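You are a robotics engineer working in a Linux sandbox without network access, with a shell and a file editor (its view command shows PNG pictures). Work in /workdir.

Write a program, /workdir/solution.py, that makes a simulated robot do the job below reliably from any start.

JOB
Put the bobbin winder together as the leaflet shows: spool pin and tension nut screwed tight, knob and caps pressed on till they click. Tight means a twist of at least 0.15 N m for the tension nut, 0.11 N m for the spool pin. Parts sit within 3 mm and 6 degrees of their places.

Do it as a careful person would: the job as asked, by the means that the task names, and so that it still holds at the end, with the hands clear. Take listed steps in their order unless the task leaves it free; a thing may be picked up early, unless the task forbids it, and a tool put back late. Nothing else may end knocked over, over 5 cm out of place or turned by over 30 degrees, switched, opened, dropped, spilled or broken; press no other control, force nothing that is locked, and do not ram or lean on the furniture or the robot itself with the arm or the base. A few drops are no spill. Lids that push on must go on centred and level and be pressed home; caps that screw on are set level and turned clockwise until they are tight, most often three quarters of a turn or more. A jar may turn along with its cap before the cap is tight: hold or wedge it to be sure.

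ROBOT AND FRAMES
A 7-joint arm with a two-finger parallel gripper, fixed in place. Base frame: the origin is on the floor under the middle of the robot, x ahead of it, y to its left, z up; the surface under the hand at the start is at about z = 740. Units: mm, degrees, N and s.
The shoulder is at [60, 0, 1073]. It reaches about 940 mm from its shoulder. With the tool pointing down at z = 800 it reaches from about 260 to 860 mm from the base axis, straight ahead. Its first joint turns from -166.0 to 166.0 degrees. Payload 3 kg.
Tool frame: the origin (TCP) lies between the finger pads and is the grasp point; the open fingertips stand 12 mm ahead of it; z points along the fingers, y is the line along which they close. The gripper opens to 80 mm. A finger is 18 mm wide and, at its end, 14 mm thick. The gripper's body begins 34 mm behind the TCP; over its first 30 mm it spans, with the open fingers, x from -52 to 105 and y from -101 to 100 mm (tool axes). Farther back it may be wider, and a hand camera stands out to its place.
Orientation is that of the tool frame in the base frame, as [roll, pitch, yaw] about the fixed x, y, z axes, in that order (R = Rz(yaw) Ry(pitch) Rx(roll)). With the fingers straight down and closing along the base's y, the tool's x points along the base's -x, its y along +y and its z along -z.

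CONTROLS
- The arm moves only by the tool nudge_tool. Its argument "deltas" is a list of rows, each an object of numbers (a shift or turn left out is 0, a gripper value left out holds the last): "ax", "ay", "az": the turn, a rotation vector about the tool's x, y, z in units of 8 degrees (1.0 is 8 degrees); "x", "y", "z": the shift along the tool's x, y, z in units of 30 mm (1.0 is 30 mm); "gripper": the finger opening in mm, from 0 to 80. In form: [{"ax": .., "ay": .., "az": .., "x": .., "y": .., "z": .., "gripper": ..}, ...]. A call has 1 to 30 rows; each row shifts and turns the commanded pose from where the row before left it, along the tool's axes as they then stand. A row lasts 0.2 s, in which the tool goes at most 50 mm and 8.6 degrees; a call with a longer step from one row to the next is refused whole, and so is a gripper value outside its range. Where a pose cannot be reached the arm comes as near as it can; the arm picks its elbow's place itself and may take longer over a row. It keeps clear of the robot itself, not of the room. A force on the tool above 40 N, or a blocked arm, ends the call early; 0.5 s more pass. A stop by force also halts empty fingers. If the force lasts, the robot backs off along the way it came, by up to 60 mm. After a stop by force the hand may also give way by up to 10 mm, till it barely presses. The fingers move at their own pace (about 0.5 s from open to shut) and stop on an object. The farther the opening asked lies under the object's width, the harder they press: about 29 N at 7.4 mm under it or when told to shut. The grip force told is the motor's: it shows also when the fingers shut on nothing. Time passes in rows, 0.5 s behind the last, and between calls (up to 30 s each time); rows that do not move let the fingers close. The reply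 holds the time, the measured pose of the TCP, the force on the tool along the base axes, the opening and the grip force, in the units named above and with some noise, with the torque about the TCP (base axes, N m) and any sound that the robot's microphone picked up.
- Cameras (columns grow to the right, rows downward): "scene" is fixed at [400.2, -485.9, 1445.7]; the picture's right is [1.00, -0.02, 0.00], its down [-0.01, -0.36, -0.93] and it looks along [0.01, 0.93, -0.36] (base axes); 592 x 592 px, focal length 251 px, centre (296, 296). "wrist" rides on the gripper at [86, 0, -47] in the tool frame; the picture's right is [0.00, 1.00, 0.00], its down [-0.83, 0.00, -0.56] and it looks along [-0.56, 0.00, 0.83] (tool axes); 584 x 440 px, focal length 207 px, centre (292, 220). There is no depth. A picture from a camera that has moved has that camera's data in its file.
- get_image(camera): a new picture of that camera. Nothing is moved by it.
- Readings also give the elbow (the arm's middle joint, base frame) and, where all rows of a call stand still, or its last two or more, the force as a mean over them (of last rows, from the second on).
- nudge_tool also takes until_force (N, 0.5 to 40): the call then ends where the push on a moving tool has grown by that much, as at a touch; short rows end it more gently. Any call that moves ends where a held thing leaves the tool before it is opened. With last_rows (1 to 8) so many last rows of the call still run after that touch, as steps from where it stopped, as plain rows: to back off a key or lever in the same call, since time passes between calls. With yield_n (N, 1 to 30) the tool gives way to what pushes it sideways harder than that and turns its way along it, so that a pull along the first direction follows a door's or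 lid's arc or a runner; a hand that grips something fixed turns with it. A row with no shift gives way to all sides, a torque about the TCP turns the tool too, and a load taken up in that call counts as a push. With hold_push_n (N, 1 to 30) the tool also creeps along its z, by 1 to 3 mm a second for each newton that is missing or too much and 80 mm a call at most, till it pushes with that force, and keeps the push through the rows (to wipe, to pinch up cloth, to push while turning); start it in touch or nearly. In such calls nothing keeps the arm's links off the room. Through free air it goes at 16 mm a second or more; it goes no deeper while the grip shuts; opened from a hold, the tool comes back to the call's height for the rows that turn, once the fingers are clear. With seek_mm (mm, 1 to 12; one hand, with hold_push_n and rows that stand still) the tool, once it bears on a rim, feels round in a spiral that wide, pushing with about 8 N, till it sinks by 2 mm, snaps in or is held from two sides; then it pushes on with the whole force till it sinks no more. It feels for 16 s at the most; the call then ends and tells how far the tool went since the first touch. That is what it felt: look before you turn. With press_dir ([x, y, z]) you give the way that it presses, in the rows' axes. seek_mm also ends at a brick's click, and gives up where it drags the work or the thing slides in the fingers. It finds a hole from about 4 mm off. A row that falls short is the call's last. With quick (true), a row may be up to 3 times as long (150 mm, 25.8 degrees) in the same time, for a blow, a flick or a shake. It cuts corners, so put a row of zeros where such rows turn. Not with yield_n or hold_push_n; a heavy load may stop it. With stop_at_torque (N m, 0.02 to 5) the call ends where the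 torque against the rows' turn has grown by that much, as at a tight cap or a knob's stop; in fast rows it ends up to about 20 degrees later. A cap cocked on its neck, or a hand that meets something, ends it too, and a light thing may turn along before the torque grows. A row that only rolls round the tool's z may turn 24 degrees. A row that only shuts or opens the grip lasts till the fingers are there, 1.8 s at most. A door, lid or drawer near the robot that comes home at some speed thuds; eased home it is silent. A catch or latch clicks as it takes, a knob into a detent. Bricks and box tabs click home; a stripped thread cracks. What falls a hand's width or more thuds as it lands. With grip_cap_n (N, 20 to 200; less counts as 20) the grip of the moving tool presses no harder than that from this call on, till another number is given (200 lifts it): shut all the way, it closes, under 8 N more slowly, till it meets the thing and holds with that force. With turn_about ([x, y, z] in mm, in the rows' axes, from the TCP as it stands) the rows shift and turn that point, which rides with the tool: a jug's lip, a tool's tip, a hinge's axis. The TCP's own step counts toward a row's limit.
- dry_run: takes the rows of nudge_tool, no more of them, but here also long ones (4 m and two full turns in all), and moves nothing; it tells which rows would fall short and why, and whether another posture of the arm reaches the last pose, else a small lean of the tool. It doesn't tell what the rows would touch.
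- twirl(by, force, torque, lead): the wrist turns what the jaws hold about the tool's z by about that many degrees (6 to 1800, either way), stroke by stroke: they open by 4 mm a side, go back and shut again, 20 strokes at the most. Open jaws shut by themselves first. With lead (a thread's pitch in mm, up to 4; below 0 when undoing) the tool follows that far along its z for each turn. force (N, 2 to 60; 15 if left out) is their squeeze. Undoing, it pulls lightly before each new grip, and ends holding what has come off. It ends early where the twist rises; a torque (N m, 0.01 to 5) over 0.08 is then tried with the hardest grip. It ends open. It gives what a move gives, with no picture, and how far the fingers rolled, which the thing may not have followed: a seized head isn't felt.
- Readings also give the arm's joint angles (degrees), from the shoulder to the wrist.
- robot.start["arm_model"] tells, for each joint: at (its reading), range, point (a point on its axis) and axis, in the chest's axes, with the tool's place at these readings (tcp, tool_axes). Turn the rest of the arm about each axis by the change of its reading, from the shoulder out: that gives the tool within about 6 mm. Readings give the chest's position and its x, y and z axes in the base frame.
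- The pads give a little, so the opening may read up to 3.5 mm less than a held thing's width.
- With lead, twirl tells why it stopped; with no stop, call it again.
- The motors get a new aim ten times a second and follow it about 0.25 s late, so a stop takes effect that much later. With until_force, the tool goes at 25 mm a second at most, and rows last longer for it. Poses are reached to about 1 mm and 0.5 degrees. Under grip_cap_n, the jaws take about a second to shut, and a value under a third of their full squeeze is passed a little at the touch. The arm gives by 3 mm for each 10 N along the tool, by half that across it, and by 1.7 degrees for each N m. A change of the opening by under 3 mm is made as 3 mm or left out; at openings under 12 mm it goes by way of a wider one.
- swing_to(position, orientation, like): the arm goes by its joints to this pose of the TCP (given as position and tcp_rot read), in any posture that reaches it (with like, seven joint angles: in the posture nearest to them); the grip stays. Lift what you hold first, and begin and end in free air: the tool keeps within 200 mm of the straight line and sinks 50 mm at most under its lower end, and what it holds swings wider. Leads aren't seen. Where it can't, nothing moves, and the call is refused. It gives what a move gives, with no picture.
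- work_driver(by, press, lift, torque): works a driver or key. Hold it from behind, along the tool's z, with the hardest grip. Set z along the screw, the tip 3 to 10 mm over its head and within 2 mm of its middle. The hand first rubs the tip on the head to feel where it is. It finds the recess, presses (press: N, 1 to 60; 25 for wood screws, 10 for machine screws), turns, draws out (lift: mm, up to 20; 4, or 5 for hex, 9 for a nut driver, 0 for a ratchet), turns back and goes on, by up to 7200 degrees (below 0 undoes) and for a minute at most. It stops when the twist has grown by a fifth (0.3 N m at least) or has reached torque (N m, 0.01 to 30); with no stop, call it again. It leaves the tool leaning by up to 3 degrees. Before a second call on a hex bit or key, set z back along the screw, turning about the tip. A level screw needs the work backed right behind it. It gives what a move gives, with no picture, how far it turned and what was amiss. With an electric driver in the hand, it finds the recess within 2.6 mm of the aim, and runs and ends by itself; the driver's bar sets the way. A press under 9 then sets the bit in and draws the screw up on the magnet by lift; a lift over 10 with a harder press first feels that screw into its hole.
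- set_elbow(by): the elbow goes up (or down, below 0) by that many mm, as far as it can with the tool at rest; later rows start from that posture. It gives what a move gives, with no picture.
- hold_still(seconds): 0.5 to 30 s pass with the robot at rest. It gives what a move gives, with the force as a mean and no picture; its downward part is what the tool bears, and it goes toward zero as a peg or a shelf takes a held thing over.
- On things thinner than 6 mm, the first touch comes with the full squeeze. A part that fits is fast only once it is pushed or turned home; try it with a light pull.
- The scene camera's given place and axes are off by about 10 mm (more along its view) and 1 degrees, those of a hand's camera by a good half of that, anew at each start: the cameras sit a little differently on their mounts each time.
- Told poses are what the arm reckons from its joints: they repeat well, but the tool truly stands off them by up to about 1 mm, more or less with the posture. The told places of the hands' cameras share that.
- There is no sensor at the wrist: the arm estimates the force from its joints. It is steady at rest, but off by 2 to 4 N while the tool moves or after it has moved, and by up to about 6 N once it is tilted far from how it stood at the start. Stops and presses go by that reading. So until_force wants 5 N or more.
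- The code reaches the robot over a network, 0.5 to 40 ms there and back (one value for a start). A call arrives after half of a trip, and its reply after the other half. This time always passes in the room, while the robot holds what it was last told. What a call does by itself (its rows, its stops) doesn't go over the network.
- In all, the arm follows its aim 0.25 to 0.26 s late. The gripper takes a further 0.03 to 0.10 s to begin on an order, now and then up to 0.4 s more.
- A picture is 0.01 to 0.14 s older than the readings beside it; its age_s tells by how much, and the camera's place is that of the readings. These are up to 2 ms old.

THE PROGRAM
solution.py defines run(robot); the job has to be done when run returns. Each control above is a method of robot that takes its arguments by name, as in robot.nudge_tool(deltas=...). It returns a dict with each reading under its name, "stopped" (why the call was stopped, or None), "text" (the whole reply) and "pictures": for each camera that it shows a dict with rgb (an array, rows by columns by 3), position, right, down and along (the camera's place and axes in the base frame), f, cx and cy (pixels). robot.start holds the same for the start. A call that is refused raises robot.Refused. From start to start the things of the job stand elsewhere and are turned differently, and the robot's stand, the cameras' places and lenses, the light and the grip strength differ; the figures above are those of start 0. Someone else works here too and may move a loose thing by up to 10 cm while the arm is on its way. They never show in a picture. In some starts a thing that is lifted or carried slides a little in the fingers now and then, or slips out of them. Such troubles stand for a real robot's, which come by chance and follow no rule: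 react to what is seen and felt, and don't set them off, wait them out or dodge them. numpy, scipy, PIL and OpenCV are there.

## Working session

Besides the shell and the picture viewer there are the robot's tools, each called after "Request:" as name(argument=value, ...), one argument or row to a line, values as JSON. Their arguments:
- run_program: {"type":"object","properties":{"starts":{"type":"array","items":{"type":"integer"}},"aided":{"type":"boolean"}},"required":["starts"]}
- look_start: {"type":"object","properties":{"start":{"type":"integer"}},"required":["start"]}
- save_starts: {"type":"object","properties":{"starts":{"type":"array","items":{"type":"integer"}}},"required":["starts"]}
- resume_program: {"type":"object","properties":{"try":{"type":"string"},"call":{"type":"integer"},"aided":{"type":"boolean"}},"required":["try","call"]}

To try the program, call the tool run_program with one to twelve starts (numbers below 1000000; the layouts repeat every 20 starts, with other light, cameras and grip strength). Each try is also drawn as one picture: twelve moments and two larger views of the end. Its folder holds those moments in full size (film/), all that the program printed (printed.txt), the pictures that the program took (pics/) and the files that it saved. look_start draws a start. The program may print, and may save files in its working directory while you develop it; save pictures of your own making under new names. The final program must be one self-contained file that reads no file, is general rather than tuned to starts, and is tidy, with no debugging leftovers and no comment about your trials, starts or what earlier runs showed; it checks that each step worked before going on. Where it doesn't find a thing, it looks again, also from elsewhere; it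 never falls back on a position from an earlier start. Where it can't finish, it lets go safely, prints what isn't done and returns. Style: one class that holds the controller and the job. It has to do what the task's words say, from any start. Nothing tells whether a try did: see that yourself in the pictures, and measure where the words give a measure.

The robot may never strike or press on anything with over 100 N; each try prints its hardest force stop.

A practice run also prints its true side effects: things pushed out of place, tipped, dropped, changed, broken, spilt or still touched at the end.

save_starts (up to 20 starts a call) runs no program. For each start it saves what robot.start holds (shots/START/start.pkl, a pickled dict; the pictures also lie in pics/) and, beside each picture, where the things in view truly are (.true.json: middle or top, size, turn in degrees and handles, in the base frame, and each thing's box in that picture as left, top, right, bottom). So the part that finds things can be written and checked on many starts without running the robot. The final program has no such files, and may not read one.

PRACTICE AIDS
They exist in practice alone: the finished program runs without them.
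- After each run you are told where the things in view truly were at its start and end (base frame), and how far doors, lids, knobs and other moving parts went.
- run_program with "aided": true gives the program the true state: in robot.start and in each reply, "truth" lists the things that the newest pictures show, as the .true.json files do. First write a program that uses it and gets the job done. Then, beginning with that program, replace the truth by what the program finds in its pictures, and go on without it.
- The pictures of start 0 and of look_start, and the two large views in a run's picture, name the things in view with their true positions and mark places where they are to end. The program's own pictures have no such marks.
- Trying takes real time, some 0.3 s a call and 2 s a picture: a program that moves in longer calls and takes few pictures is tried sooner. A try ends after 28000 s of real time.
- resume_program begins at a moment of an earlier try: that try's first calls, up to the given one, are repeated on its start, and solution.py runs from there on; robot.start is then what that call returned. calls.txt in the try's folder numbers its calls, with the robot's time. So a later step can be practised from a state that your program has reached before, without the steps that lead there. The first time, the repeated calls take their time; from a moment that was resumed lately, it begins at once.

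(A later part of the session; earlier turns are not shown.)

Request:
look_start(
  start=16,
)

```text
clock: 0.0
position: [465.1, 125.6, 1036.1]
tcp_rot: [179.9, 0.1, -179.9]
contact_force: [0.0, 0.0, 0.0]
wrist_torque: [0.0, 0.0, 0.0]
width: 80.1
gripper_force: 0.0
joint angles: [16.6, -19.0, 0.6, 144.5, 0.3, 54.4, 16.9]
elbow: [36.1, -5.9, 1399.1]
chest position: [0.0, 0.0, 1072.8]
chest axes: [[1.0, 0.0004, 0.0], [-0.0004, 1.0, 0.0], [0.0, 0.0, 1.0]]
pictures: runs/002_start16/pics/000_scene.png, runs/002_start16/pics/000_wrist.png
```

```bash
cd /workdir; cat shots/16/pics/000_scene.true.json; echo; cat shots/16/pics/000_wrist.true.json
```

```text
{"time_s": 0.0, "things": [{"name": "drive wheel", "centre": [525.0, -145.0, 761.0], "size": [90.0, 90.0, 26.0], "yaw": -90.0, "tilt": 0, "foot_top_z": [748.0, 774.0], "box": [381, 374, 417, 408]}, {"name": "winder spindle", "centre": [355.0, 64.0, 768.0], "size": [24.0, 24.0, 40.0], "yaw": -141.0, "tilt": 0, "foot_top_z": [748.0, 788.0], "box": [316, 328, 324, 340]}, {"name": "steel bobbin", "centre": [340.0, -154.0, 753.0], "size": [25.0, 25.0, 11.0], "yaw": -112.0, "tilt": 0, "foot_top_z": [748.0, 759.0], "box": [325, 396, 335, 408]}, {"name": "tension disc", "centre": [545.0, 85.0, 760.0], "size": [26.0, 26.0, 4.0], "yaw": -90.0, "tilt": 0, "foot_top_z": [758.0, 761.0], "box": [373, 320, 382, 327]}, {"name": "tension disc", "centre": [545.0, 30.0, 760.0], "size": [26.0, 26.0, 4.0], "yaw": -90.0, "tilt": 0, "foot_top_z": [758.0, 761.0], "box": [379, 333, 388, 340]}, {"name": "tension spring", "centre": [566.0, 138.0, 755.0], "size": [13.0, 13.0, 15.0], "yaw": 134.0, "tilt": 0, "foot_top_z": [748.0, 763.0]}, {"name": "spool felt", "centre": [544.0, -31.0, 760.0], "size": [40.0, 40.0, 5.0], "yaw": -90.0, "tilt": 0,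 "foot_top_z": [758.0, 763.0], "box": [383, 347, 398, 359]}, {"name": "orange spool", "centre": [526.0, 309.0, 762.0], "size": [32.0, 32.0, 45.0], "yaw": 106.0, "tilt": 0, "foot_top_z": [740.0, 785.0], "box": [348, 272, 358, 286]}, {"name": "hub cap", "centre": [328.0, -90.0, 752.0], "size": [22.0, 22.0, 14.0], "yaw": 25.0, "tilt": 35, "foot_top_z": [738.0, 765.0], "box": [316, 376, 326, 386]}, {"name": "crank knob", "centre": [440.0, -115.0, 764.0], "size": [19.0, 19.0, 33.0], "yaw": 90.0, "tilt": 0, "foot_top_z": [748.0, 781.0], "box": [361, 376, 369, 387]}, {"name": "tension nut", "centre": [351.0, 3.0, 755.0], "size": [26.0, 26.0, 14.0], "yaw": -171.0, "tilt": 0, "foot_top_z": [748.0, 762.0], "box": [318, 347, 327, 356]}, {"name": "spool pin", "centre": [468.0, 181.0, 756.0], "size": [22.0, 22.0, 76.0], "yaw": -31.0, "tilt": 98, "foot_top_z": [740.0, 772.0], "box": [335, 299, 357, 310]}, {"name": "spool cap", "centre": [416.0, 275.0, 755.0], "size": [24.0, 24.0, 14.0], "yaw": 154.0, "tilt": 0, "foot_top_z": [748.0, 762.0], "box": [322, 286, 329, 293]}, {"name": "winder base", "centre": [440.0, 45.0, 789.0], "size": [220.0, 110.0, 82.0], "yaw": -90.0, "tilt": 0, "foot_top_z": [748.0, 830.0], "box": [325, 309, 377, 370]}, {"name": "winder leaflet", "centre": [689.0, 45.0, 881.0], "size": [420.0, 193.0, 265.0], "yaw": -90.0, "tilt": 0, "foot_top_z": [748.0, 1013.0], "box": [374, 222, 534, 395]}, {"name": "work board", "centre": [565.0, 45.0, 749.0], "size": [490.0, 460.0, 18.0], "yaw": -90.0, "tilt": 0, "foot_top_z": [740.0, 758.0], "box": [303, 284, 506, 422]}]}
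{"time_s": 0.0, "things": [{"name": "drive wheel", "centre": [525.0, -145.0, 761.0], "size": [90.0, 90.0, 26.0], "yaw": -90.0, "tilt": 0, "foot_top_z": [748.0, 774.0], "box": [101, 153, 163, 206]}, {"name": "winder spindle", "centre": [355.0, 64.0, 768.0], "size": [24.0, 24.0, 40.0], "yaw": -141.0, "tilt": 0, "foot_top_z": [748.0, 788.0], "box": [234, 42, 255, 67]}, {"name": "steel bobbin", "centre": [340.0, -154.0, 753.0], "size": [25.0, 25.0, 11.0], "yaw": -112.0, "tilt": 0, "foot_top_z": [748.0, 759.0], "box": [44, 21, 78, 51]}, {"name": "tension disc", "centre": [545.0, 85.0, 760.0], "size": [26.0, 26.0, 4.0], "yaw": -90.0, "tilt": 0, "foot_top_z": [758.0, 761.0], "box": [261, 187, 276, 201]}, {"name": "tension disc", "centre": [545.0, 30.0, 760.0], "size": [26.0, 26.0, 4.0], "yaw": -90.0, "tilt": 0, "foot_top_z": [758.0, 761.0], "box": [229, 187, 245, 200]}, {"name": "tension spring", "centre": [566.0, 138.0, 755.0], "size": [13.0, 13.0, 15.0], "yaw": 134.0, "tilt": 0, "foot_top_z": [748.0, 763.0], "box": [295, 199, 303, 208]}, {"name": "spool felt", "centre": [544.0, -31.0, 760.0], "size": [40.0, 40.0, 5.0], "yaw": -90.0, "tilt": 0, "foot_top_z": [758.0, 763.0], "box": [189, 182, 214, 204]}, {"name": "orange spool", "centre": [526.0, 309.0, 762.0], "size": [32.0, 32.0, 45.0], "yaw": 106.0, "tilt": 0, "foot_top_z": [740.0, 785.0], "box": [386, 172, 418, 200]}, {"name": "hub cap", "centre": [328.0, -90.0, 752.0], "size": [22.0, 22.0, 14.0], "yaw": 25.0, "tilt": 35, "foot_top_z": [738.0, 765.0], "box": [97, 9, 126, 38]}, {"name": "crank knob", "centre": [440.0, -115.0, 764.0], "size": [19.0, 19.0, 33.0], "yaw": 90.0, "tilt": 0, "foot_top_z": [748.0, 781.0], "box": [110, 121, 137, 137]}, {"name": "tension nut", "centre": [351.0, 3.0, 755.0], "size": [26.0, 26.0, 14.0],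 "yaw": -171.0, "tilt": 0, "foot_top_z": [748.0, 762.0], "box": [181, 36, 206, 63]}, {"name": "spool pin", "centre": [468.0, 181.0, 756.0], "size": [22.0, 22.0, 76.0], "yaw": -31.0, "tilt": 98, "foot_top_z": [740.0, 772.0], "box": [313, 123, 350, 169]}, {"name": "spool cap", "centre": [416.0, 275.0, 755.0], "size": [24.0, 24.0, 14.0], "yaw": 154.0, "tilt": 0, "foot_top_z": [748.0, 762.0], "box": [388, 102, 409, 122]}, {"name": "winder base", "centre": [440.0, 45.0, 789.0], "size": [220.0, 110.0, 82.0], "yaw": -90.0, "tilt": 0, "foot_top_z": [748.0, 830.0], "box": [148, 83, 315, 167]}, {"name": "winder leaflet", "centre": [689.0, 45.0, 881.0], "size": [420.0, 193.0, 265.0], "yaw": -90.0, "tilt": 0, "foot_top_z": [748.0, 1013.0], "box": [76, 214, 393, 425]}, {"name": "work board", "centre": [565.0, 45.0, 749.0], "size": [490.0, 460.0, 18.0], "yaw": -90.0, "tilt": 0, "foot_top_z": [740.0, 758.0], "box": [27, 32, 426, 251]}]}
```

View /workdir/runs/002_start16/pics/000_wrist.png

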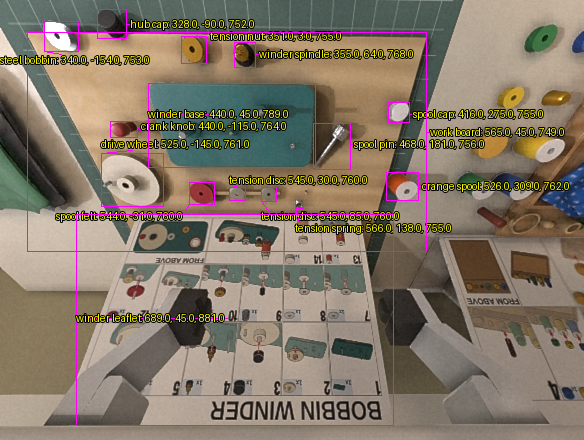

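```bash
cd /workdir; mkdir -p dev; cat > dev/basic.py <<'E'
import numpy as np, pickle, time
from scipy.spatial.transform import Rotation as Rot
from PIL import Image
def Rz(a): return Rot.from_euler('z',a,degrees=True).as_matrix()
def Ry(a): return Rot.from_euler('y',a,degrees=True).as_matrix()
def Rx(a): return Rot.from_euler('x',a,degrees=True).as_matrix()
DOWN=np.diag([-1.,1,-1])
class B:
    def __init__(s,robot):
        s.r=robot; s.take(robot.start); s.cp=s.p.copy(); s.cR=s.R.copy(); s.n=0
    def take(s,o):
        s.o=o; s.p=np.array(o['position'],float); s.R=Rot.from_euler('xyz',o['tcp_rot'],degrees=True).as_matrix(); return o
    def rows(s,p,R,step=40,ang=8,p0=None,R0=None):
        p0=s.p if p0 is None else p0; R0=s.R if R0 is None else R0
        rv=Rot.from_matrix(R0.T@R).as_rotvec(degrees=True)
        n=max(1,int(np.ceil(max(np.linalg.norm(p-p0)/step,np.linalg.norm(rv)/ang))))
        out=[];Rc=R0
        for i in range(n):
            d=Rc.T@(p-p0)/n/30; a=rv/n/8
            out.append(dict(x=d[0],y=d[1],z=d[2],ax=a[0],ay=a[1],az=a[2]))
            Rc=Rc@Rot.from_rotvec(rv/n,degrees=True).as_matrix()
        return [{k:float(v) for k,v in r.items()} for r in out]
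    def go(s,p,R=None,step=40,ang=8,grip=None,**kw):
        R=s.R if R is None else R; p=np.array(p,float)
        rows=s.rows(p,R,step,ang)
        if grip is not None: rows[0]['gripper']=grip
        while rows:
            o=s.take(s.r.nudge_tool(deltas=rows[:30],**kw)); rows=rows[30:]
            if o['stopped']: break
        print('go',np.round(p,1),'err',np.round(s.p-p,2),np.round(Rot.from_matrix(s.R@R.T).as_rotvec(degrees=True),2),o['stopped'],o['clock'],o['joint angles'],list(o.get('pictures',{})))
        return o
    def shot(s,name,cam='wrist'):
        o=s.r.get_image(camera=cam)
        pic=o['pictures'][cam]
        pickle.dump(dict(pic=pic,o={k:v for k,v in o.items() if k!='pictures'}),open(name+'.pkl','wb'))
        Image.fromarray(pic['rgb']).save(name+'.png')
        return o
E
cat dev/basic.py > solution.py; cat >> solution.py <<'E'
CAM=np.array([86,0,-46.5]); AL=np.array([-0.5615,0,0.8275])
def run(robot):
    b=B(robot)
    o=b.go([450,45,1000],DOWN)
    print(o['text']); print(o.keys())
    # leaflet plane: (592,748)->(785,1013)
    u=np.array([193,0,265.]);L=np.linalg.norm(u);u/=L
    n=np.array([u[2],0,-u[0]])
    R=Ry(-20)@DOWN
    for j,t in enumerate([0.25,0.5,0.75]):
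        for i,y in enumerate([185,45,-95]):
            if j==1: y=90-y
            c=np.array([592,y,752])+u*L*t
            cam=c-n*150
            p=cam-R@CAM
            b.go(p,R)
            o=b.shot(f'leaf_{j}_{int(y)}')
    print(o['text']); print(o.keys())
E
```

```text
(no output)
```

Request:
run_program(
  starts=[16],
)

```text
start 16: the program ran to its end; ended at 17 s after 19 calls; force stops 0; side effects: none; picture: runs/003_start16/film.png
truly, at the start (base frame, mm): drive wheel middle [525.0, -145.0, 761.0], turned -90.0 degrees; winder spindle middle [355.0, 64.0, 768.0], turned -141.0 degrees; steel bobbin middle [340.0, -154.0, 753.0], turned -112.0 degrees; tension disc middle [545.0, 85.0, 760.0], turned -90.0 degrees; tension disc middle [545.0, 30.0, 760.0], turned -90.0 degrees; tension spring middle [566.0, 138.0, 755.0], turned 134.0 degrees; spool felt middle [544.0, -31.0, 760.0], turned -90.0 degrees; orange spool middle [526.0, 309.0, 762.0], turned 106.0 degrees; hub cap middle [328.0, -90.0, 752.0], turned 25.0 degrees; crank knob middle [440.0, -115.0, 764.0], turned 90.0 degrees; tension nut middle [351.0, 3.0, 755.0], turned -171.0 degrees; spool pin middle [468.0, 181.0, 756.0], turned -31.0 degrees; spool cap middle [416.0, 275.0, 755.0], turned 154.0 degrees; winder base middle [440.0, 45.0, 789.0], turned -90.0 degrees; winder leaflet middle [689.0, 45.0, 881.0], turned -90.0 degrees; work board middle [565.0, 45.0, 749.0], turned -90.0 degrees
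truly, at the end (base frame, mm): drive wheel middle [525.0, -145.0, 761.0], turned -90.0 degrees; winder spindle middle [355.0, 64.0, 768.0], turned -141.0 degrees; steel bobbin middle [340.0, -154.0, 753.0], turned -112.0 degrees; tension disc middle [545.0, 85.0, 760.0], turned -90.0 degrees; tension disc middle [545.0, 30.0, 760.0], turned -90.0 degrees; spool felt middle [544.0, -31.0, 760.0], turned -90.0 degrees; orange spool middle [526.0, 309.0, 762.0], turned 106.0 degrees; hub cap middle [328.0, -90.0, 752.0], turned 25.0 degrees; crank knob middle [440.0, -115.0, 764.0], turned 90.0 degrees; tension nut middle [351.0, 3.0, 755.0], turned -171.0 degrees; spool pin middle [468.0, 181.0, 756.0], turned -31.0 degrees; spool cap middle [416.0, 275.0, 755.0], turned 154.0 degrees; winder leaflet middle [689.0, 45.0, 881.0], turned -90.0 degrees; work board middle [565.0, 45.0, 749.0], turned -90.0 degrees; winder base middle [440.0, 45.0, 789.0], turned -90.0 degrees; folded green t-shirt middle [475.0, -379.0, 771.0], turned -89.0 degrees
go [ 450.   45. 1000.] err [-0.4 -0.6  0.1] [ 0.2 -0.1  0.1] None 1.2 [11.8, -21.7, -5.4, 152.7, -2.4, 48.8, 8.2] []
clock: 1.2
position: [449.6, 44.4, 1000.1]
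tcp_rot: [179.8, 0.1, -179.9]
contact_force: [1.9, 0.8, -0.3]
wrist_torque: [-0.17, 0.13, 0.03]
width: 80.1
gripper_force: 0.0
joint angles: [11.8, -21.7, -5.4, 152.7, -2.4, 48.8, 8.2]
elbow: [21.9, -16.1, 1396.8]
joints allow a turn about the tool's z of: [160.0, -260.0]
chest position: [-0.1, 0.0, 1072.8]
chest axes: [[1.0, 0.0, 0.0001], [0.0, 1.0, 0.0], [-0.0001, 0.0, 1.0]]
dict_keys(['stopped', 'text', 'clock', 'position', 'tcp_rot', 'contact_force', 'wrist_torque', 'width', 'gripper_force', 'joint angles', 'elbow', "joints allow a turn about the tool's z of", 'chest position', 'chest axes', 'pictures'])
go [615.7 185.  892.3] err [-0.02  0.   -1.18] [-0.47  0.3  -0.27] None 3.1 [20.9, 17.4, -3.8, 131.7, -22.9, 13.3, 39.2] []
go [615.7  45.  892.3] err [ 0.38 -0.5  -0.18] [ 0.19 -0.1  -0.03] None 4.8 [0.0, 13.8, 3.1, 138.8, -11.9, 7.5, 14.5] []
go [615.7 -95.  892.3] err [ 0.58  0.4  -0.38] [ 0.19 -0.    0.07] None 6.3 [-25.1, 15.1, 14.9, 137.5, 2.0, 8.3, -13.4] []
go [664.  -95.  958.5] err [ 0.03  0.2  -0.63] [ 0.19  0.1  -0.03] None 7.7 [-23.3, 12.8, 14.2, 127.4, 1.2, 20.6, -11.0] []
go [664.   45.  958.5] err [-0.97  0.5  -0.23] [-0.38  0.   -0.14] None 9.2 [-8.3, 11.7, 12.2, 128.8, -11.5, 20.1, 13.3] []
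go [664.  185.  958.5] err [ 0.33 -1.6   0.17] [ 0.19 -0.1   0.37] None 11.5 [5.0, 15.7, 11.9, 122.3, -20.6, 24.2, 33.1] []
go [ 712.2  185.  1024.8] err [-0.22  1.3   0.02] [ 0.09 -0.2  -0.07] None 13.6 [4.1, 17.0, 13.3, 109.6, -16.1, 35.4, 27.8] []
go [ 712.2   45.  1024.8] err [-0.32  0.4   0.82] [-0.19 -0.2   0.13] None 15.2 [-7.0, 12.5, 11.4, 116.1, -7.5, 31.6, 9.3] []
go [ 712.2  -95.  1024.8] err [-0.82 -0.6  -0.28] [0.19 0.3  0.07] None 16.7 [-17.6, 13.4, 9.2, 114.7, 2.1, 32.6, -10.6] []
taken
dict_keys(['stopped', 'text', 'taken', 'pictures'])
```

```bash
cd /workdir; ls runs/003_start16 runs/003_start16/*/ | head -60; cat runs/003_start16/calls.txt | head
```

```text
runs/003_start16:
calls.txt
film
film.png
leaf_0_-95.pkl
leaf_0_-95.png
leaf_0_185.pkl
leaf_0_185.png
leaf_0_45.pkl
leaf_0_45.png
leaf_1_-95.pkl
leaf_1_-95.png
leaf_1_185.pkl
leaf_1_185.png
leaf_1_45.pkl
leaf_1_45.png
leaf_2_-95.pkl
leaf_2_-95.png
leaf_2_185.pkl
leaf_2_185.png
leaf_2_45.pkl
leaf_2_45.png
pics
printed.txt
solution.py

runs/003_start16/film/:
00_0s.png
01_0s.png
02_6s.png
03_6s.png
04_6s.png
05_11s.png
06_11s.png
07_17s.png
08_17s.png
09_17s.png
10_17s.png
11_17s.png

runs/003_start16/pics/:
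000_scene.json
000_scene.png
000_wrist.json
000_wrist.png
003_wrist.json
003_wrist.png
005_wrist.json
005_wrist.png
008_wrist.json
008_wrist.png
010_wrist.json
010_wrist.png
012_wrist.json
012_wrist.png
015_wrist.json
015_wrist.png
017_wrist.json
017_wrist.png
019_wrist.json
1 1.2 s nudge_tool
2 3.1 s nudge_tool
3 3.1 s get_image
4 4.8 s nudge_tool
5 4.8 s get_image
6 6.3 s nudge_tool
7 6.3 s get_image
8 7.7 s nudge_tool
9 7.7 s get_image
10 9.2 s nudge_tool
```

```bash
cd /workdir; cat > dev/leaf.py <<'E'
import pickle,numpy as np,cv2,glob
u=np.array([193,0,265.]);L=np.linalg.norm(u);u/=L
S=4.0
W,H=int(430*S),int(340*S)
X,Y=np.meshgrid(np.arange(W)/S,np.arange(H)/S)
P=np.array([592,260,752.])+(-X)[...,None]*np.array([0,1.,0])+(335-Y)[...,None]*u
for f in sorted(glob.glob('runs/003_start16/leaf_*.pkl')):
    p=pickle.load(open(f,'rb'))['pic']
    im=cv2.rotate(p['rgb'],cv2.ROTATE_180)[...,::-1]
    cv2.imwrite('v/'+f.split('/')[-1][:-4]+'.png',cv2.resize(im[130:],None,fx=2.6,fy=2.6,interpolation=cv2.INTER_CUBIC))
E
python3 dev/leaf.py
```

```text
(no output)
```

View /workdir/v/leaf_2_45.png

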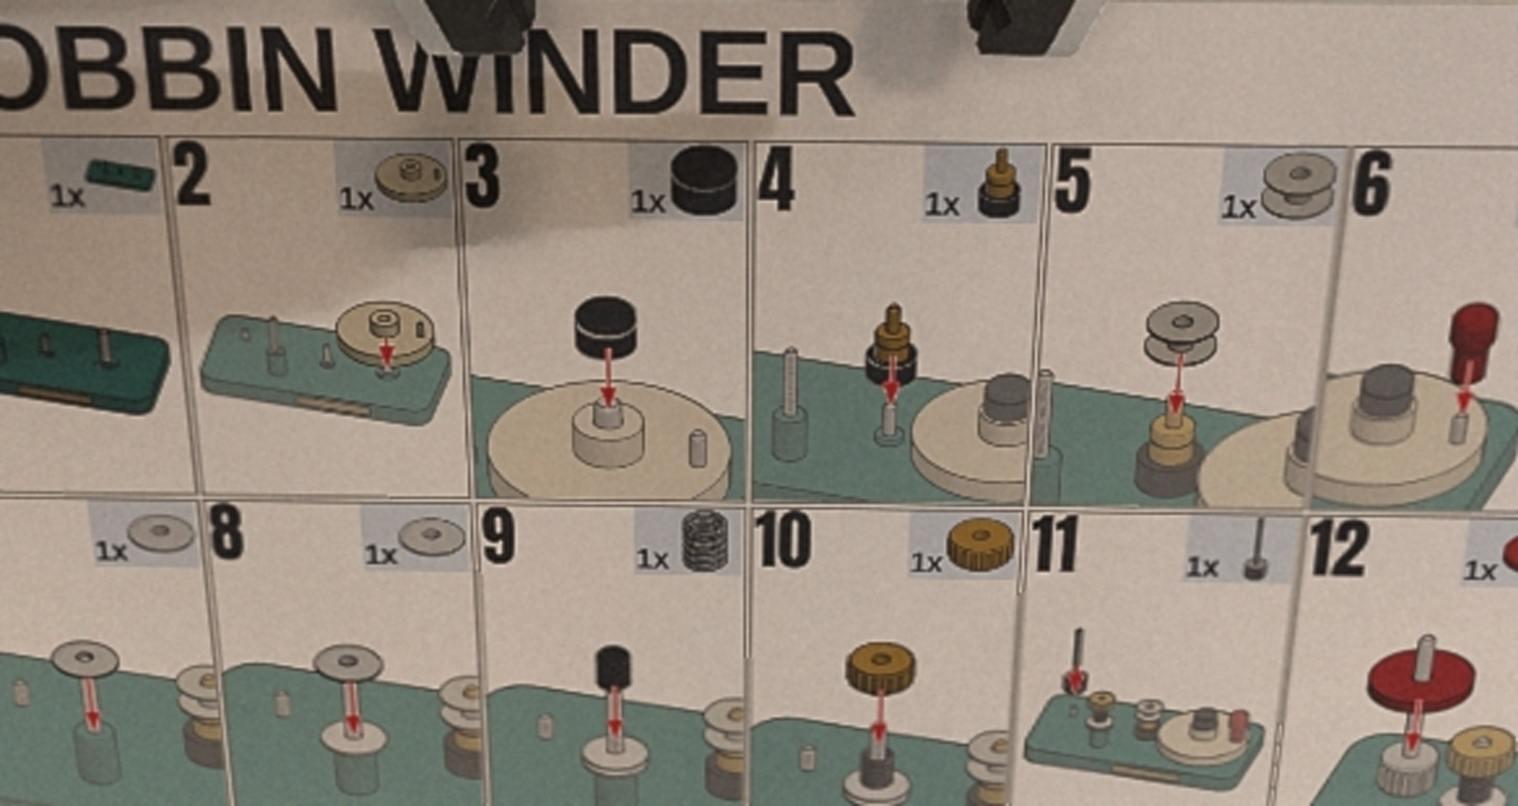

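View /workdir/v/leaf_0_45.png

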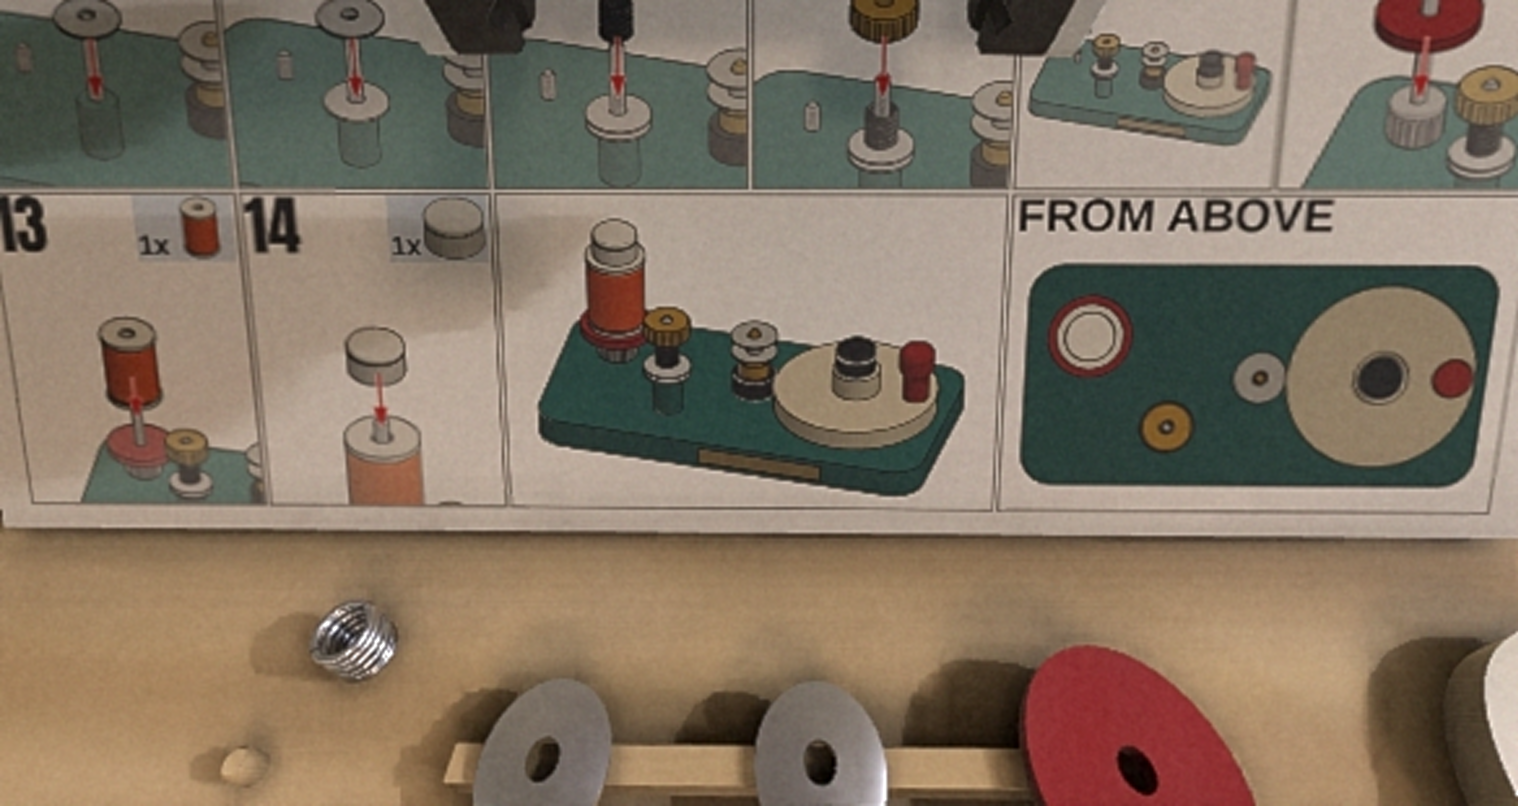

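View /workdir/v/leaf_1_-95.png

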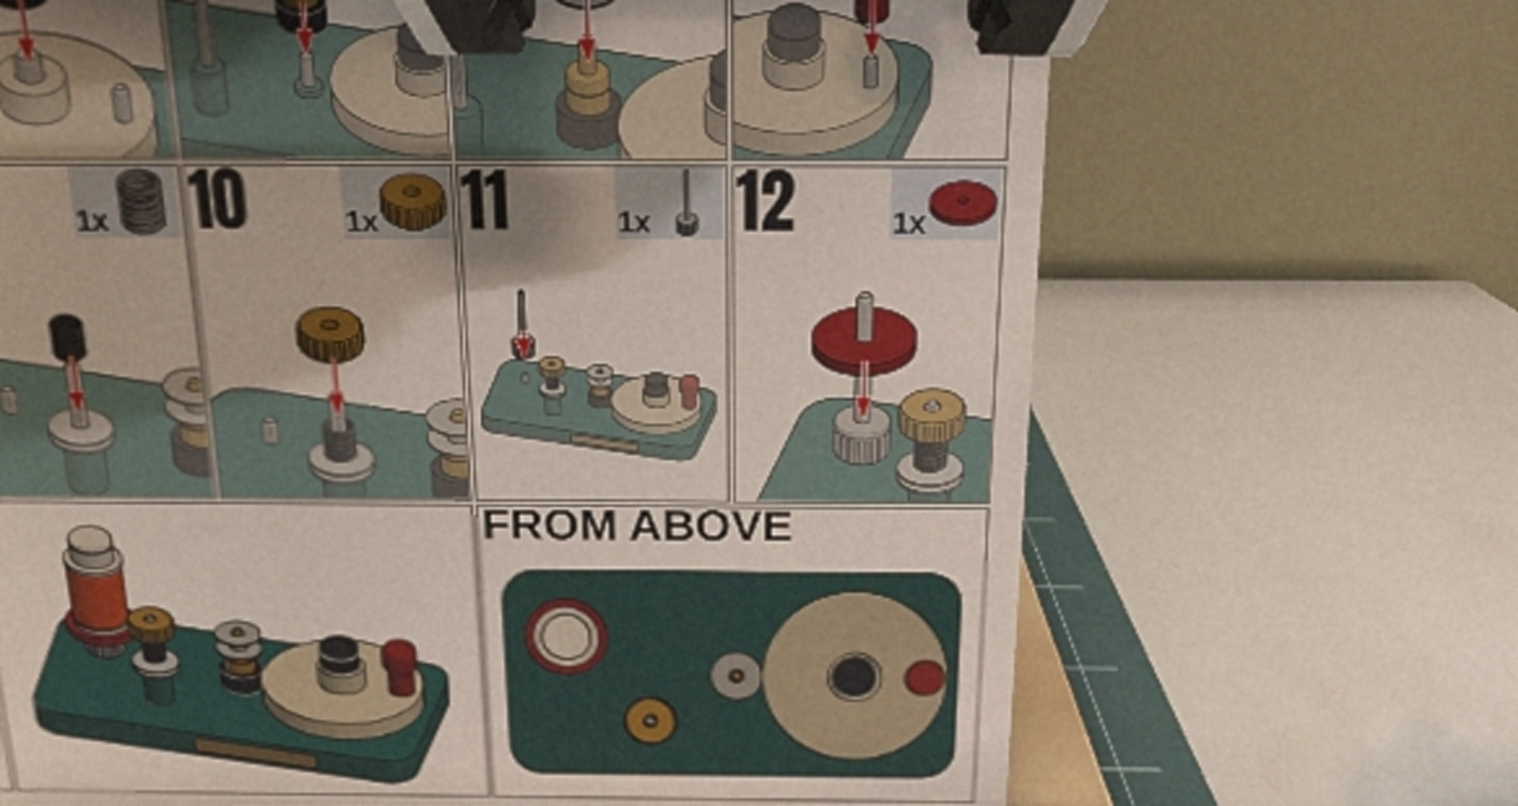

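```bash
cd /workdir; python3 -c "
from PIL import Image
im=Image.open('runs/003_start16/film.png');print(im.size)
im=Image.open('runs/003_start16/film/03_6s.png');print(im.size)
M=Image.new('RGB',(1800,600))
for k,(s,b) in enumerate([(4,(100,120,300,320)),(11,(300,120,540,360)),(7,(310,130,570,390))]):
    M.paste(Image.open(f'shots/{s}/pics/000_scene.png').crop(b).resize((600,600),Image.BICUBIC),(k*600,0))
M.save('v/a.png')
"
```

```text
(1280, 1000)
(640, 400)
```

View /workdir/runs/003_start16/film.png

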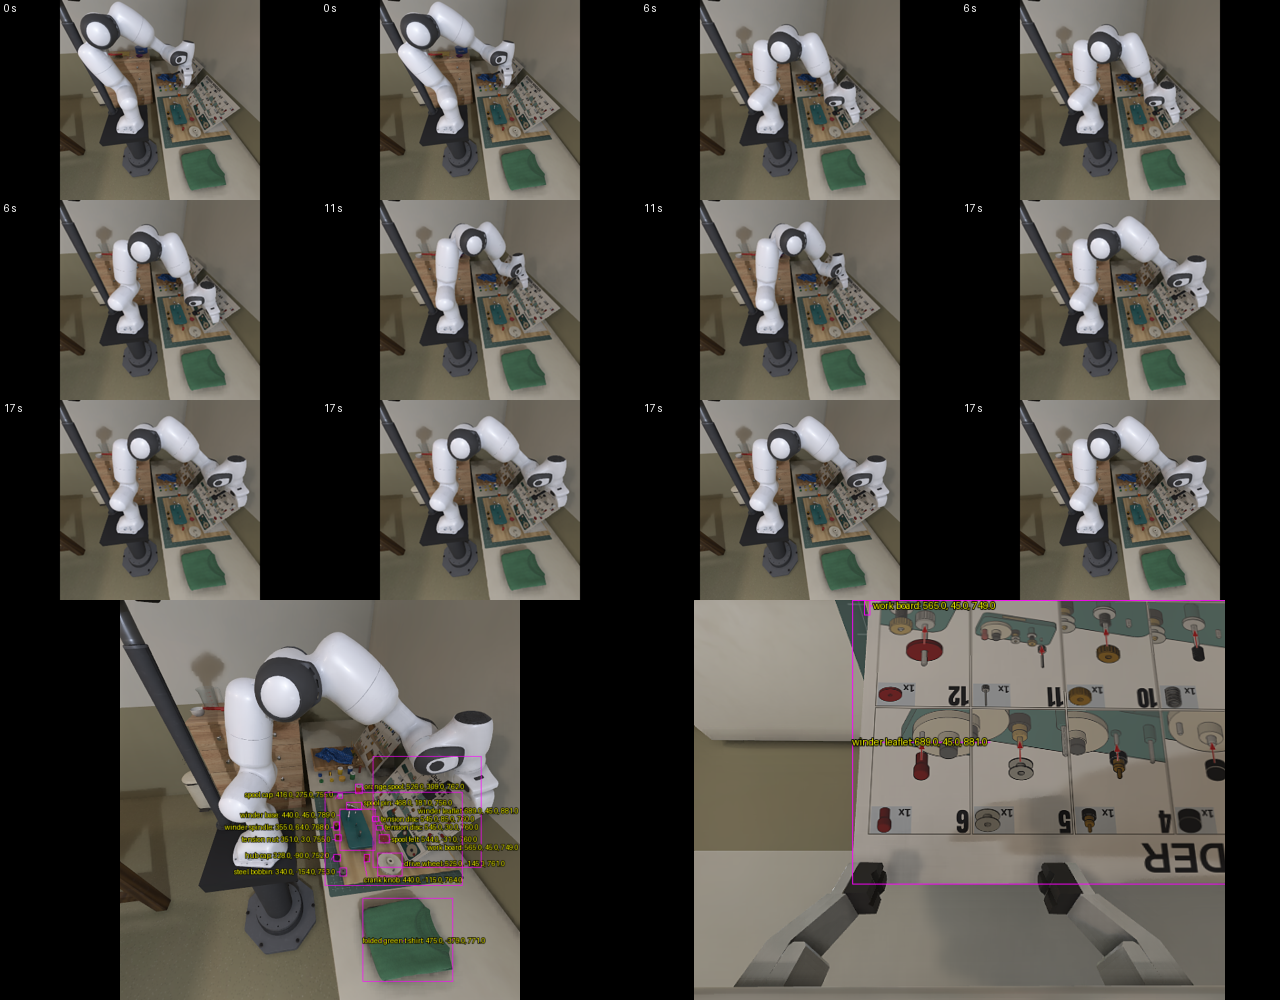

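```bash
cd /workdir; cat dev/basic.py > solution.py; cat >> solution.py <<'E'
CAM=np.array([86,0,-46.5]); AL=np.array([-0.5615,0,0.8275])
def view(t,psi,tilt,dist,roll=0):
    R=Rz(psi)@Ry(-tilt)@Rx(roll)@DOWN
    return np.array(t,float)-dist*R@AL-R@CAM,R
def run(robot):
    b=B(robot)
    def visit(name,p,R,via=True):
        if via:
            b.go([b.p[0],b.p[1],max(b.p[2],900)],b.R)
            d=Rot.from_matrix(b.R.T@R).magnitude()
            b.go([p[0],p[1],max(p[2],900)],R)
        b.go(p,R)
        b.take(robot.hold_still(seconds=0.5))
        print(name,b.p-p)
        b.shot(name)
    c=[450,45,760]
    k=0
    for psi,tilt,d in[(0,0,260),(-45,0,230),(-90,0,230),(-90,25,230),(-45,-20,200),(0,-30,200),(0,20,230),(45,0,230),(90,0,230),(90,25,230),(135,0,230),(175,0,230),(90,-30,200)]:
        visit(f'cal_{k:02d}',*view(c,psi,tilt,d),via=False);k+=1
    for name,t,vs in[
      ('pin',(468,181,756),[(90,0,150),(-20,0,140),(-90,25,110)]),
      ('spool',(526,309,762),[(-20,0,130),(-20,25,100)]),
      ('scap',(416,275,755),[(-20,0,110),(-60,25,85)]),
      ('spring',(566,138,755),[(-20,0,110),(-70,20,90)]),
      ('discs',(545,57,760),[(0,0,150)]),
      ('felt',(544,-31,760),[(20,0,140),(60,20,130)]),
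      ('wheel',(525,-145,761),[(0,0,140),(30,25,130)]),
      ('knob',(440,-115,764),[(30,0,130),(60,28,90)]),
      ('bobbin',(340,-154,753),[(60,0,110),(80,30,80)]),
      ('hcap',(328,-90,752),[(80,0,110),(90,20,100)]),
      ('nut',(351,3,755),[(90,0,130),(80,15,110)]),
      ('spindle',(355,64,768),[(0,0,130),(-80,25,100)]),
      ('base',(440,45,790),[(0,0,140),(-90,25,170),(0,25,150),(90,25,170)]),
      ]:
        for j,(psi,tilt,d) in enumerate(vs):
            visit(f'{name}_{j}',*view(t,psi,tilt,d))
E
cat > dev/chk.py <<'E'
import re,sys
exec(open('solution.py').read())
pts=[]
for x in(-9,9):
  for y in(-54,-40,40,54): pts.append((x,y,12))
for x in(-52,0,32):
  for y in np.linspace(-101,101,9):
    for z in(-34,-100): pts.append((x,y,z))
for x in(67,105):
  for y in(-22,22):
    for z in(-34,-65): pts.append((x,y,z))
pts=np.array(pts,float)
things=[((525,-145),45,774),((355,64),12,788),((526,309),16,785),((440,-115),10,781),((440,-10),8,812),((417,88),8,830),((440,47),8,800)]
def clr(P):
    c=(P[:,2]-760).min()
    m=(abs(P[:,1]-45)<220)
    if m.any(): c=min(c,(-(P[m,0]-592)*.808+(P[m,2]-752)*.589).min())
    for (x,y),r,h in things:
        c=min(c,np.maximum(np.hypot(P[:,0]-x,P[:,1]-y)-r,P[:,2]-h).min())
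    return c
src=open('solution.py').read()
L=eval(src[src.index('for name,t,vs in[')+16:src.index('      ]:')+7])
for name,t,vs in L:
    for v in vs:
        p,R=view(t,*v); print(name,v,np.round(p),round(clr(pts@R.T+p)))
E
python3 dev/chk.py
```

```text
pin (90, 0, 150) [468. 183. 834.] 38
pin (-20, 0, 140) [475. 178. 825.] 29
pin (-90, 25, 110) [468. 178. 807.] 26
spool (-20, 0, 130) [538. 305. 823.] 26
spool (-20, 25, 100) [537. 305. 807.] 25
scap (-20, 0, 110) [439. 267. 800.] 28
scap (-60, 25, 85) [428. 254. 793.] 18
spring (-20, 0, 110) [589. 130. 800.] -17
spring (-70, 20, 90) [574. 116. 793.] -19
discs (0, 0, 150) [547.  57. 838.] 42
felt (20, 0, 140) [551. -28. 829.] 31
felt (60, 20, 130) [540. -39. 822.] 27
wheel (0, 0, 140) [ 532. -145.  830.] 44
wheel (30, 25, 130) [ 513. -152.  822.] 33
knob (30, 0, 130) [ 451. -108.  825.] 32
knob (60, 28, 90) [449. -99. 805.] 17
bobbin (60, 0, 110) [ 352. -133.  798.] 26
bobbin (80, 30, 80) [ 344. -129.  791.] 8
hcap (80, 0, 110) [332. -66. 797.] 19
hcap (90, 20, 100) [328. -74. 796.] 22
nut (90, 0, 130) [351.  16. 816.] 20
nut (80, 15, 110) [353.  15. 804.] 24
spindle (0, 0, 130) [368.  64. 829.] 29
spindle (-80, 25, 100) [357.  52. 813.] 14
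base (0, 0, 140) [447.  45. 859.] 17
base (-90, 25, 170) [440.  93. 871.] 27
base (0, 25, 150) [409.  45. 861.] 16
base (90, 25, 170) [440.  -3. 871.] 45
```

```bash
cd /workdir; sed -i 's/\[(-20,0,110),(-70,20,90)\]/[(0,0,140),(-5,22,110)]/; s/(80,30,80)/(80,25,90)/' solution.py; python3 dev/chk.py | grep -E "spring|bobbin"
```

```text
spring (0, 0, 140) [573. 138. 824.] 36
spring (-5, 22, 110) [572. 137. 805.] 29
bobbin (60, 0, 110) [ 352. -133.  798.] 26
bobbin (80, 25, 90) [ 344. -134.  793.] 19
```

Request:
run_program(
  starts=[16],
)

```text
start 16: the program ran to its end; ended at 191 s after 179 calls; force stops 0; side effects: none; picture: runs/004_start16/film.png
truly, at the start (base frame, mm): drive wheel middle [525.0, -145.0, 761.0], turned -90.0 degrees; winder spindle middle [355.0, 64.0, 768.0], turned -141.0 degrees; steel bobbin middle [340.0, -154.0, 753.0], turned -112.0 degrees; tension disc middle [545.0, 85.0, 760.0], turned -90.0 degrees; tension disc middle [545.0, 30.0, 760.0], turned -90.0 degrees; tension spring middle [566.0, 138.0, 755.0], turned 134.0 degrees; spool felt middle [544.0, -31.0, 760.0], turned -90.0 degrees; orange spool middle [526.0, 309.0, 762.0], turned 106.0 degrees; hub cap middle [328.0, -90.0, 752.0], turned 25.0 degrees; crank knob middle [440.0, -115.0, 764.0], turned 90.0 degrees; tension nut middle [351.0, 3.0, 755.0], turned -171.0 degrees; spool pin middle [468.0, 181.0, 756.0], turned -31.0 degrees; spool cap middle [416.0, 275.0, 755.0], turned 154.0 degrees; winder base middle [440.0, 45.0, 789.0], turned -90.0 degrees; winder leaflet middle [689.0, 45.0, 881.0], turned -90.0 degrees; work board middle [565.0, 45.0, 749.0], turned -90.0 degrees
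truly, at the end (base frame, mm): drive wheel middle [525.0, -145.0, 761.0], turned -90.0 degrees; winder spindle middle [355.0, 64.0, 768.0], turned -141.0 degrees; steel bobbin middle [340.0, -154.0, 753.0], turned -112.0 degrees; tension disc middle [545.0, 85.0, 760.0], turned -90.0 degrees; tension disc middle [545.0, 30.0, 760.0], turned -90.0 degrees; tension spring middle [566.0, 138.0, 755.0], turned 134.0 degrees; spool felt middle [544.0, -31.0, 760.0], turned -90.0 degrees; orange spool middle [526.0, 309.0, 762.0], turned 106.0 degrees; hub cap middle [328.0, -90.0, 752.0], turned 25.0 degrees; crank knob middle [440.0, -115.0, 764.0], turned 90.0 degrees; tension nut middle [351.0, 3.0, 755.0], turned -171.0 degrees; spool pin middle [469.0, 182.0, 756.0], turned 24.0 degrees; spool cap middle [416.0, 275.0, 755.0], turned 154.0 degrees; winder base middle [440.0, 45.0, 789.0], turned -90.0 degrees; work board middle [565.0, 45.0, 749.0], turned -90.0 degrees; winder leaflet middle [689.0, 45.0, 881.0], turned -90.0 degrees
1 [-0.46385972 -0.60473009 -0.08032697]
go [352.6  14.1 900. ] err [-0.4  0.7 -0.1] [-0.  -0.  -0.1] None 155.4 [-29.6, -29.4, 34.8, 172.8, 51.4, 41.1, -120.1] []
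go [368.  64. 900.] err [ 0.3 -0.1  0.1] [-0.2 -0.1 -0.3] None 158.1 [-41.3, -39.3, 65.8, 167.1, 53.3, 45.7, -24.4] []
go [368.   64.  829.1] err [-0.    1.2   0.22] [0.2 0.5 0.5] None 159.0 [-63.3, -19.4, 90.3, 166.3, 56.0, 24.1, -27.2] []
spindle_0 [-0.005  0.9    0.225]
go [368.   64.9 900. ] err [-0.9 -0.6 -0.2] [ 0.  -0.2  0. ] None 161.2 [-41.8, -39.6, 66.0, 166.9, 53.9, 46.6, -25.6] []
go [357.   52.4 900. ] err [0.56 0.36 0.  ] [ 0.03 -0.18 -0.32] None 163.9 [-39.4, -52.9, 80.8, 168.5, 43.3, 44.3, 74.0] []
go [357.   52.4 813.5] err [-0.24 -0.34 -0.57] [-0.17 -0.21  0.28] None 165.0 [-61.4, -42.6, 109.2, 166.2, 54.1, 24.7, 73.0] []
spindle_1 [-0.33747927 -0.24488088 -0.46881239]
go [356.7  52.2 900. ] err [-0.4  0.6  0. ] [0.08 0.11 0.06] None 167.4 [-38.7, -52.1, 80.1, 168.9, 42.3, 43.7, 74.3] []
go [447.4  45.  900. ] err [ 1.11 -1.    0.3 ] [ 0.   0.1 -0. ] None 170.1 [-46.4, -13.2, 56.5, 156.9, 20.9, 32.3, -8.5] []
go [447.4  45.  859.4] err [-0.49  0.2   0.35] [-0.1  0.1 -0.1] None 171.0 [-58.6, -1.7, 66.2, 158.2, 3.8, 22.6, 4.2] []
base_0 [-0.59  0.4  -0.25]
go [446.8  45.4 900. ] err [ 0.3 -0.1 -0.1] [ 0.1 -0.   0.1] None 173.2 [-48.5, -14.4, 59.4, 157.0, 23.4, 32.6, -9.9] []
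go [440.   93.4 900. ] err [ 0.3   0.23 -0.2 ] [-0.1   0.09 -0.24] None 176.2 [-61.3, -49.8, 91.1, 149.7, 37.0, 49.5, 85.6] []
go [440.   93.4 871.4] err [0.1  0.33 0.04] [-0.2 -0.  -0. ] None 177.0 [-65.4, -49.1, 97.4, 149.8, 39.4, 45.2, 85.7] []
base_1 [-0.1         0.33078507  0.24431982]
go [439.9  93.7 900. ] err [-0.4 -0.2 -0.4] [ 0.1  0.  -0. ] None 178.9 [-61.1, -49.4, 91.0, 150.0, 36.7, 49.0, 85.5] []
go [408.8  45.  900. ] err [ 0.4  0.4 -0.2] [ 0.09 -0.2   0.44] None 182.0 [14.5, -11.3, 9.4, 174.9, 48.6, -10.6, -26.1] []
go [408.8  45.  861.1] err [0.9 0.1 0.3] [ 0.45 -0.3  -0.29] None 183.7 [114.6, -9.2, -93.9, 173.8, 42.5, -25.3, -24.3] []
base_2 [0.79704625 0.1        0.29771062]
go [409.6  45.1 900. ] err [ 0.1 -0.4  0.4] [-0.36  0.1   0.23] None 186.1 [80.7, -13.0, -52.9, 166.4, 84.5, -21.2, -62.1] []
go [440.   -3.4 900. ] err [-0.7   0.17 -1.2 ] [ 0.4  -0.09  0.06] None 189.4 [30.6, -8.6, -38.9, 156.3, 32.5, 38.8, -125.0] []
go [440.   -3.4 871.4] err [ 0.3  -0.13  0.04] [-0.1 -0.   0. ] None 190.1 [32.9, -2.2, -39.5, 155.3, 41.2, 36.9, -132.3] []
base_3 [ 0.2        -0.03078507  0.04431982]
```

```bash
cd /workdir; cat > dev/mont.py <<'E'
import sys,cv2,numpy as np,glob
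def mont(ims,cols,out,labels=None):
    h=max(i.shape[0] for i in ims);w=max(i.shape[1] for i in ims)
    rows=-(-len(ims)//cols)
    M=np.zeros((rows*h,cols*w,3),np.uint8)
    for k,i in enumerate(ims):
        y,x=(k//cols)*h,(k%cols)*w
        M[y:y+i.shape[0],x:x+i.shape[1]]=i
        if labels: cv2.putText(M,str(labels[k]),(x+3,y+14),0,0.45,(0,255,255),1,cv2.LINE_AA)
    cv2.imwrite(out,M)
E
python3 - <<'E'
import sys; sys.path.insert(0,'dev')
from mont import *
n='pin_0 pin_1 pin_2 spool_0 spool_1 scap_0 scap_1 spring_0 spring_1 felt_0 felt_1 knob_0 knob_1 bobbin_0 bobbin_1 hcap_0 hcap_1 nut_0 nut_1 spindle_0 spindle_1'.split()
ims=[]
for k in n:
    im=cv2.imread(f'runs/004_start16/{k}.png')[::-1,::-1]
    r=85 if 'pin_' in k else 64
    ims.append(cv2.resize(im[220-r:220+r,292-r:292+r],(256,256),interpolation=cv2.INTER_CUBIC))
mont(ims,7,'v/a.png',n)
n='base_0 base_1 base_2 base_3 wheel_0 wheel_1'.split()
mont([cv2.imread(f'runs/004_start16/{k}.png')[::-1,::-1] for k in n],3,'v/b.png',n)
E
```

```text
(no output)
```

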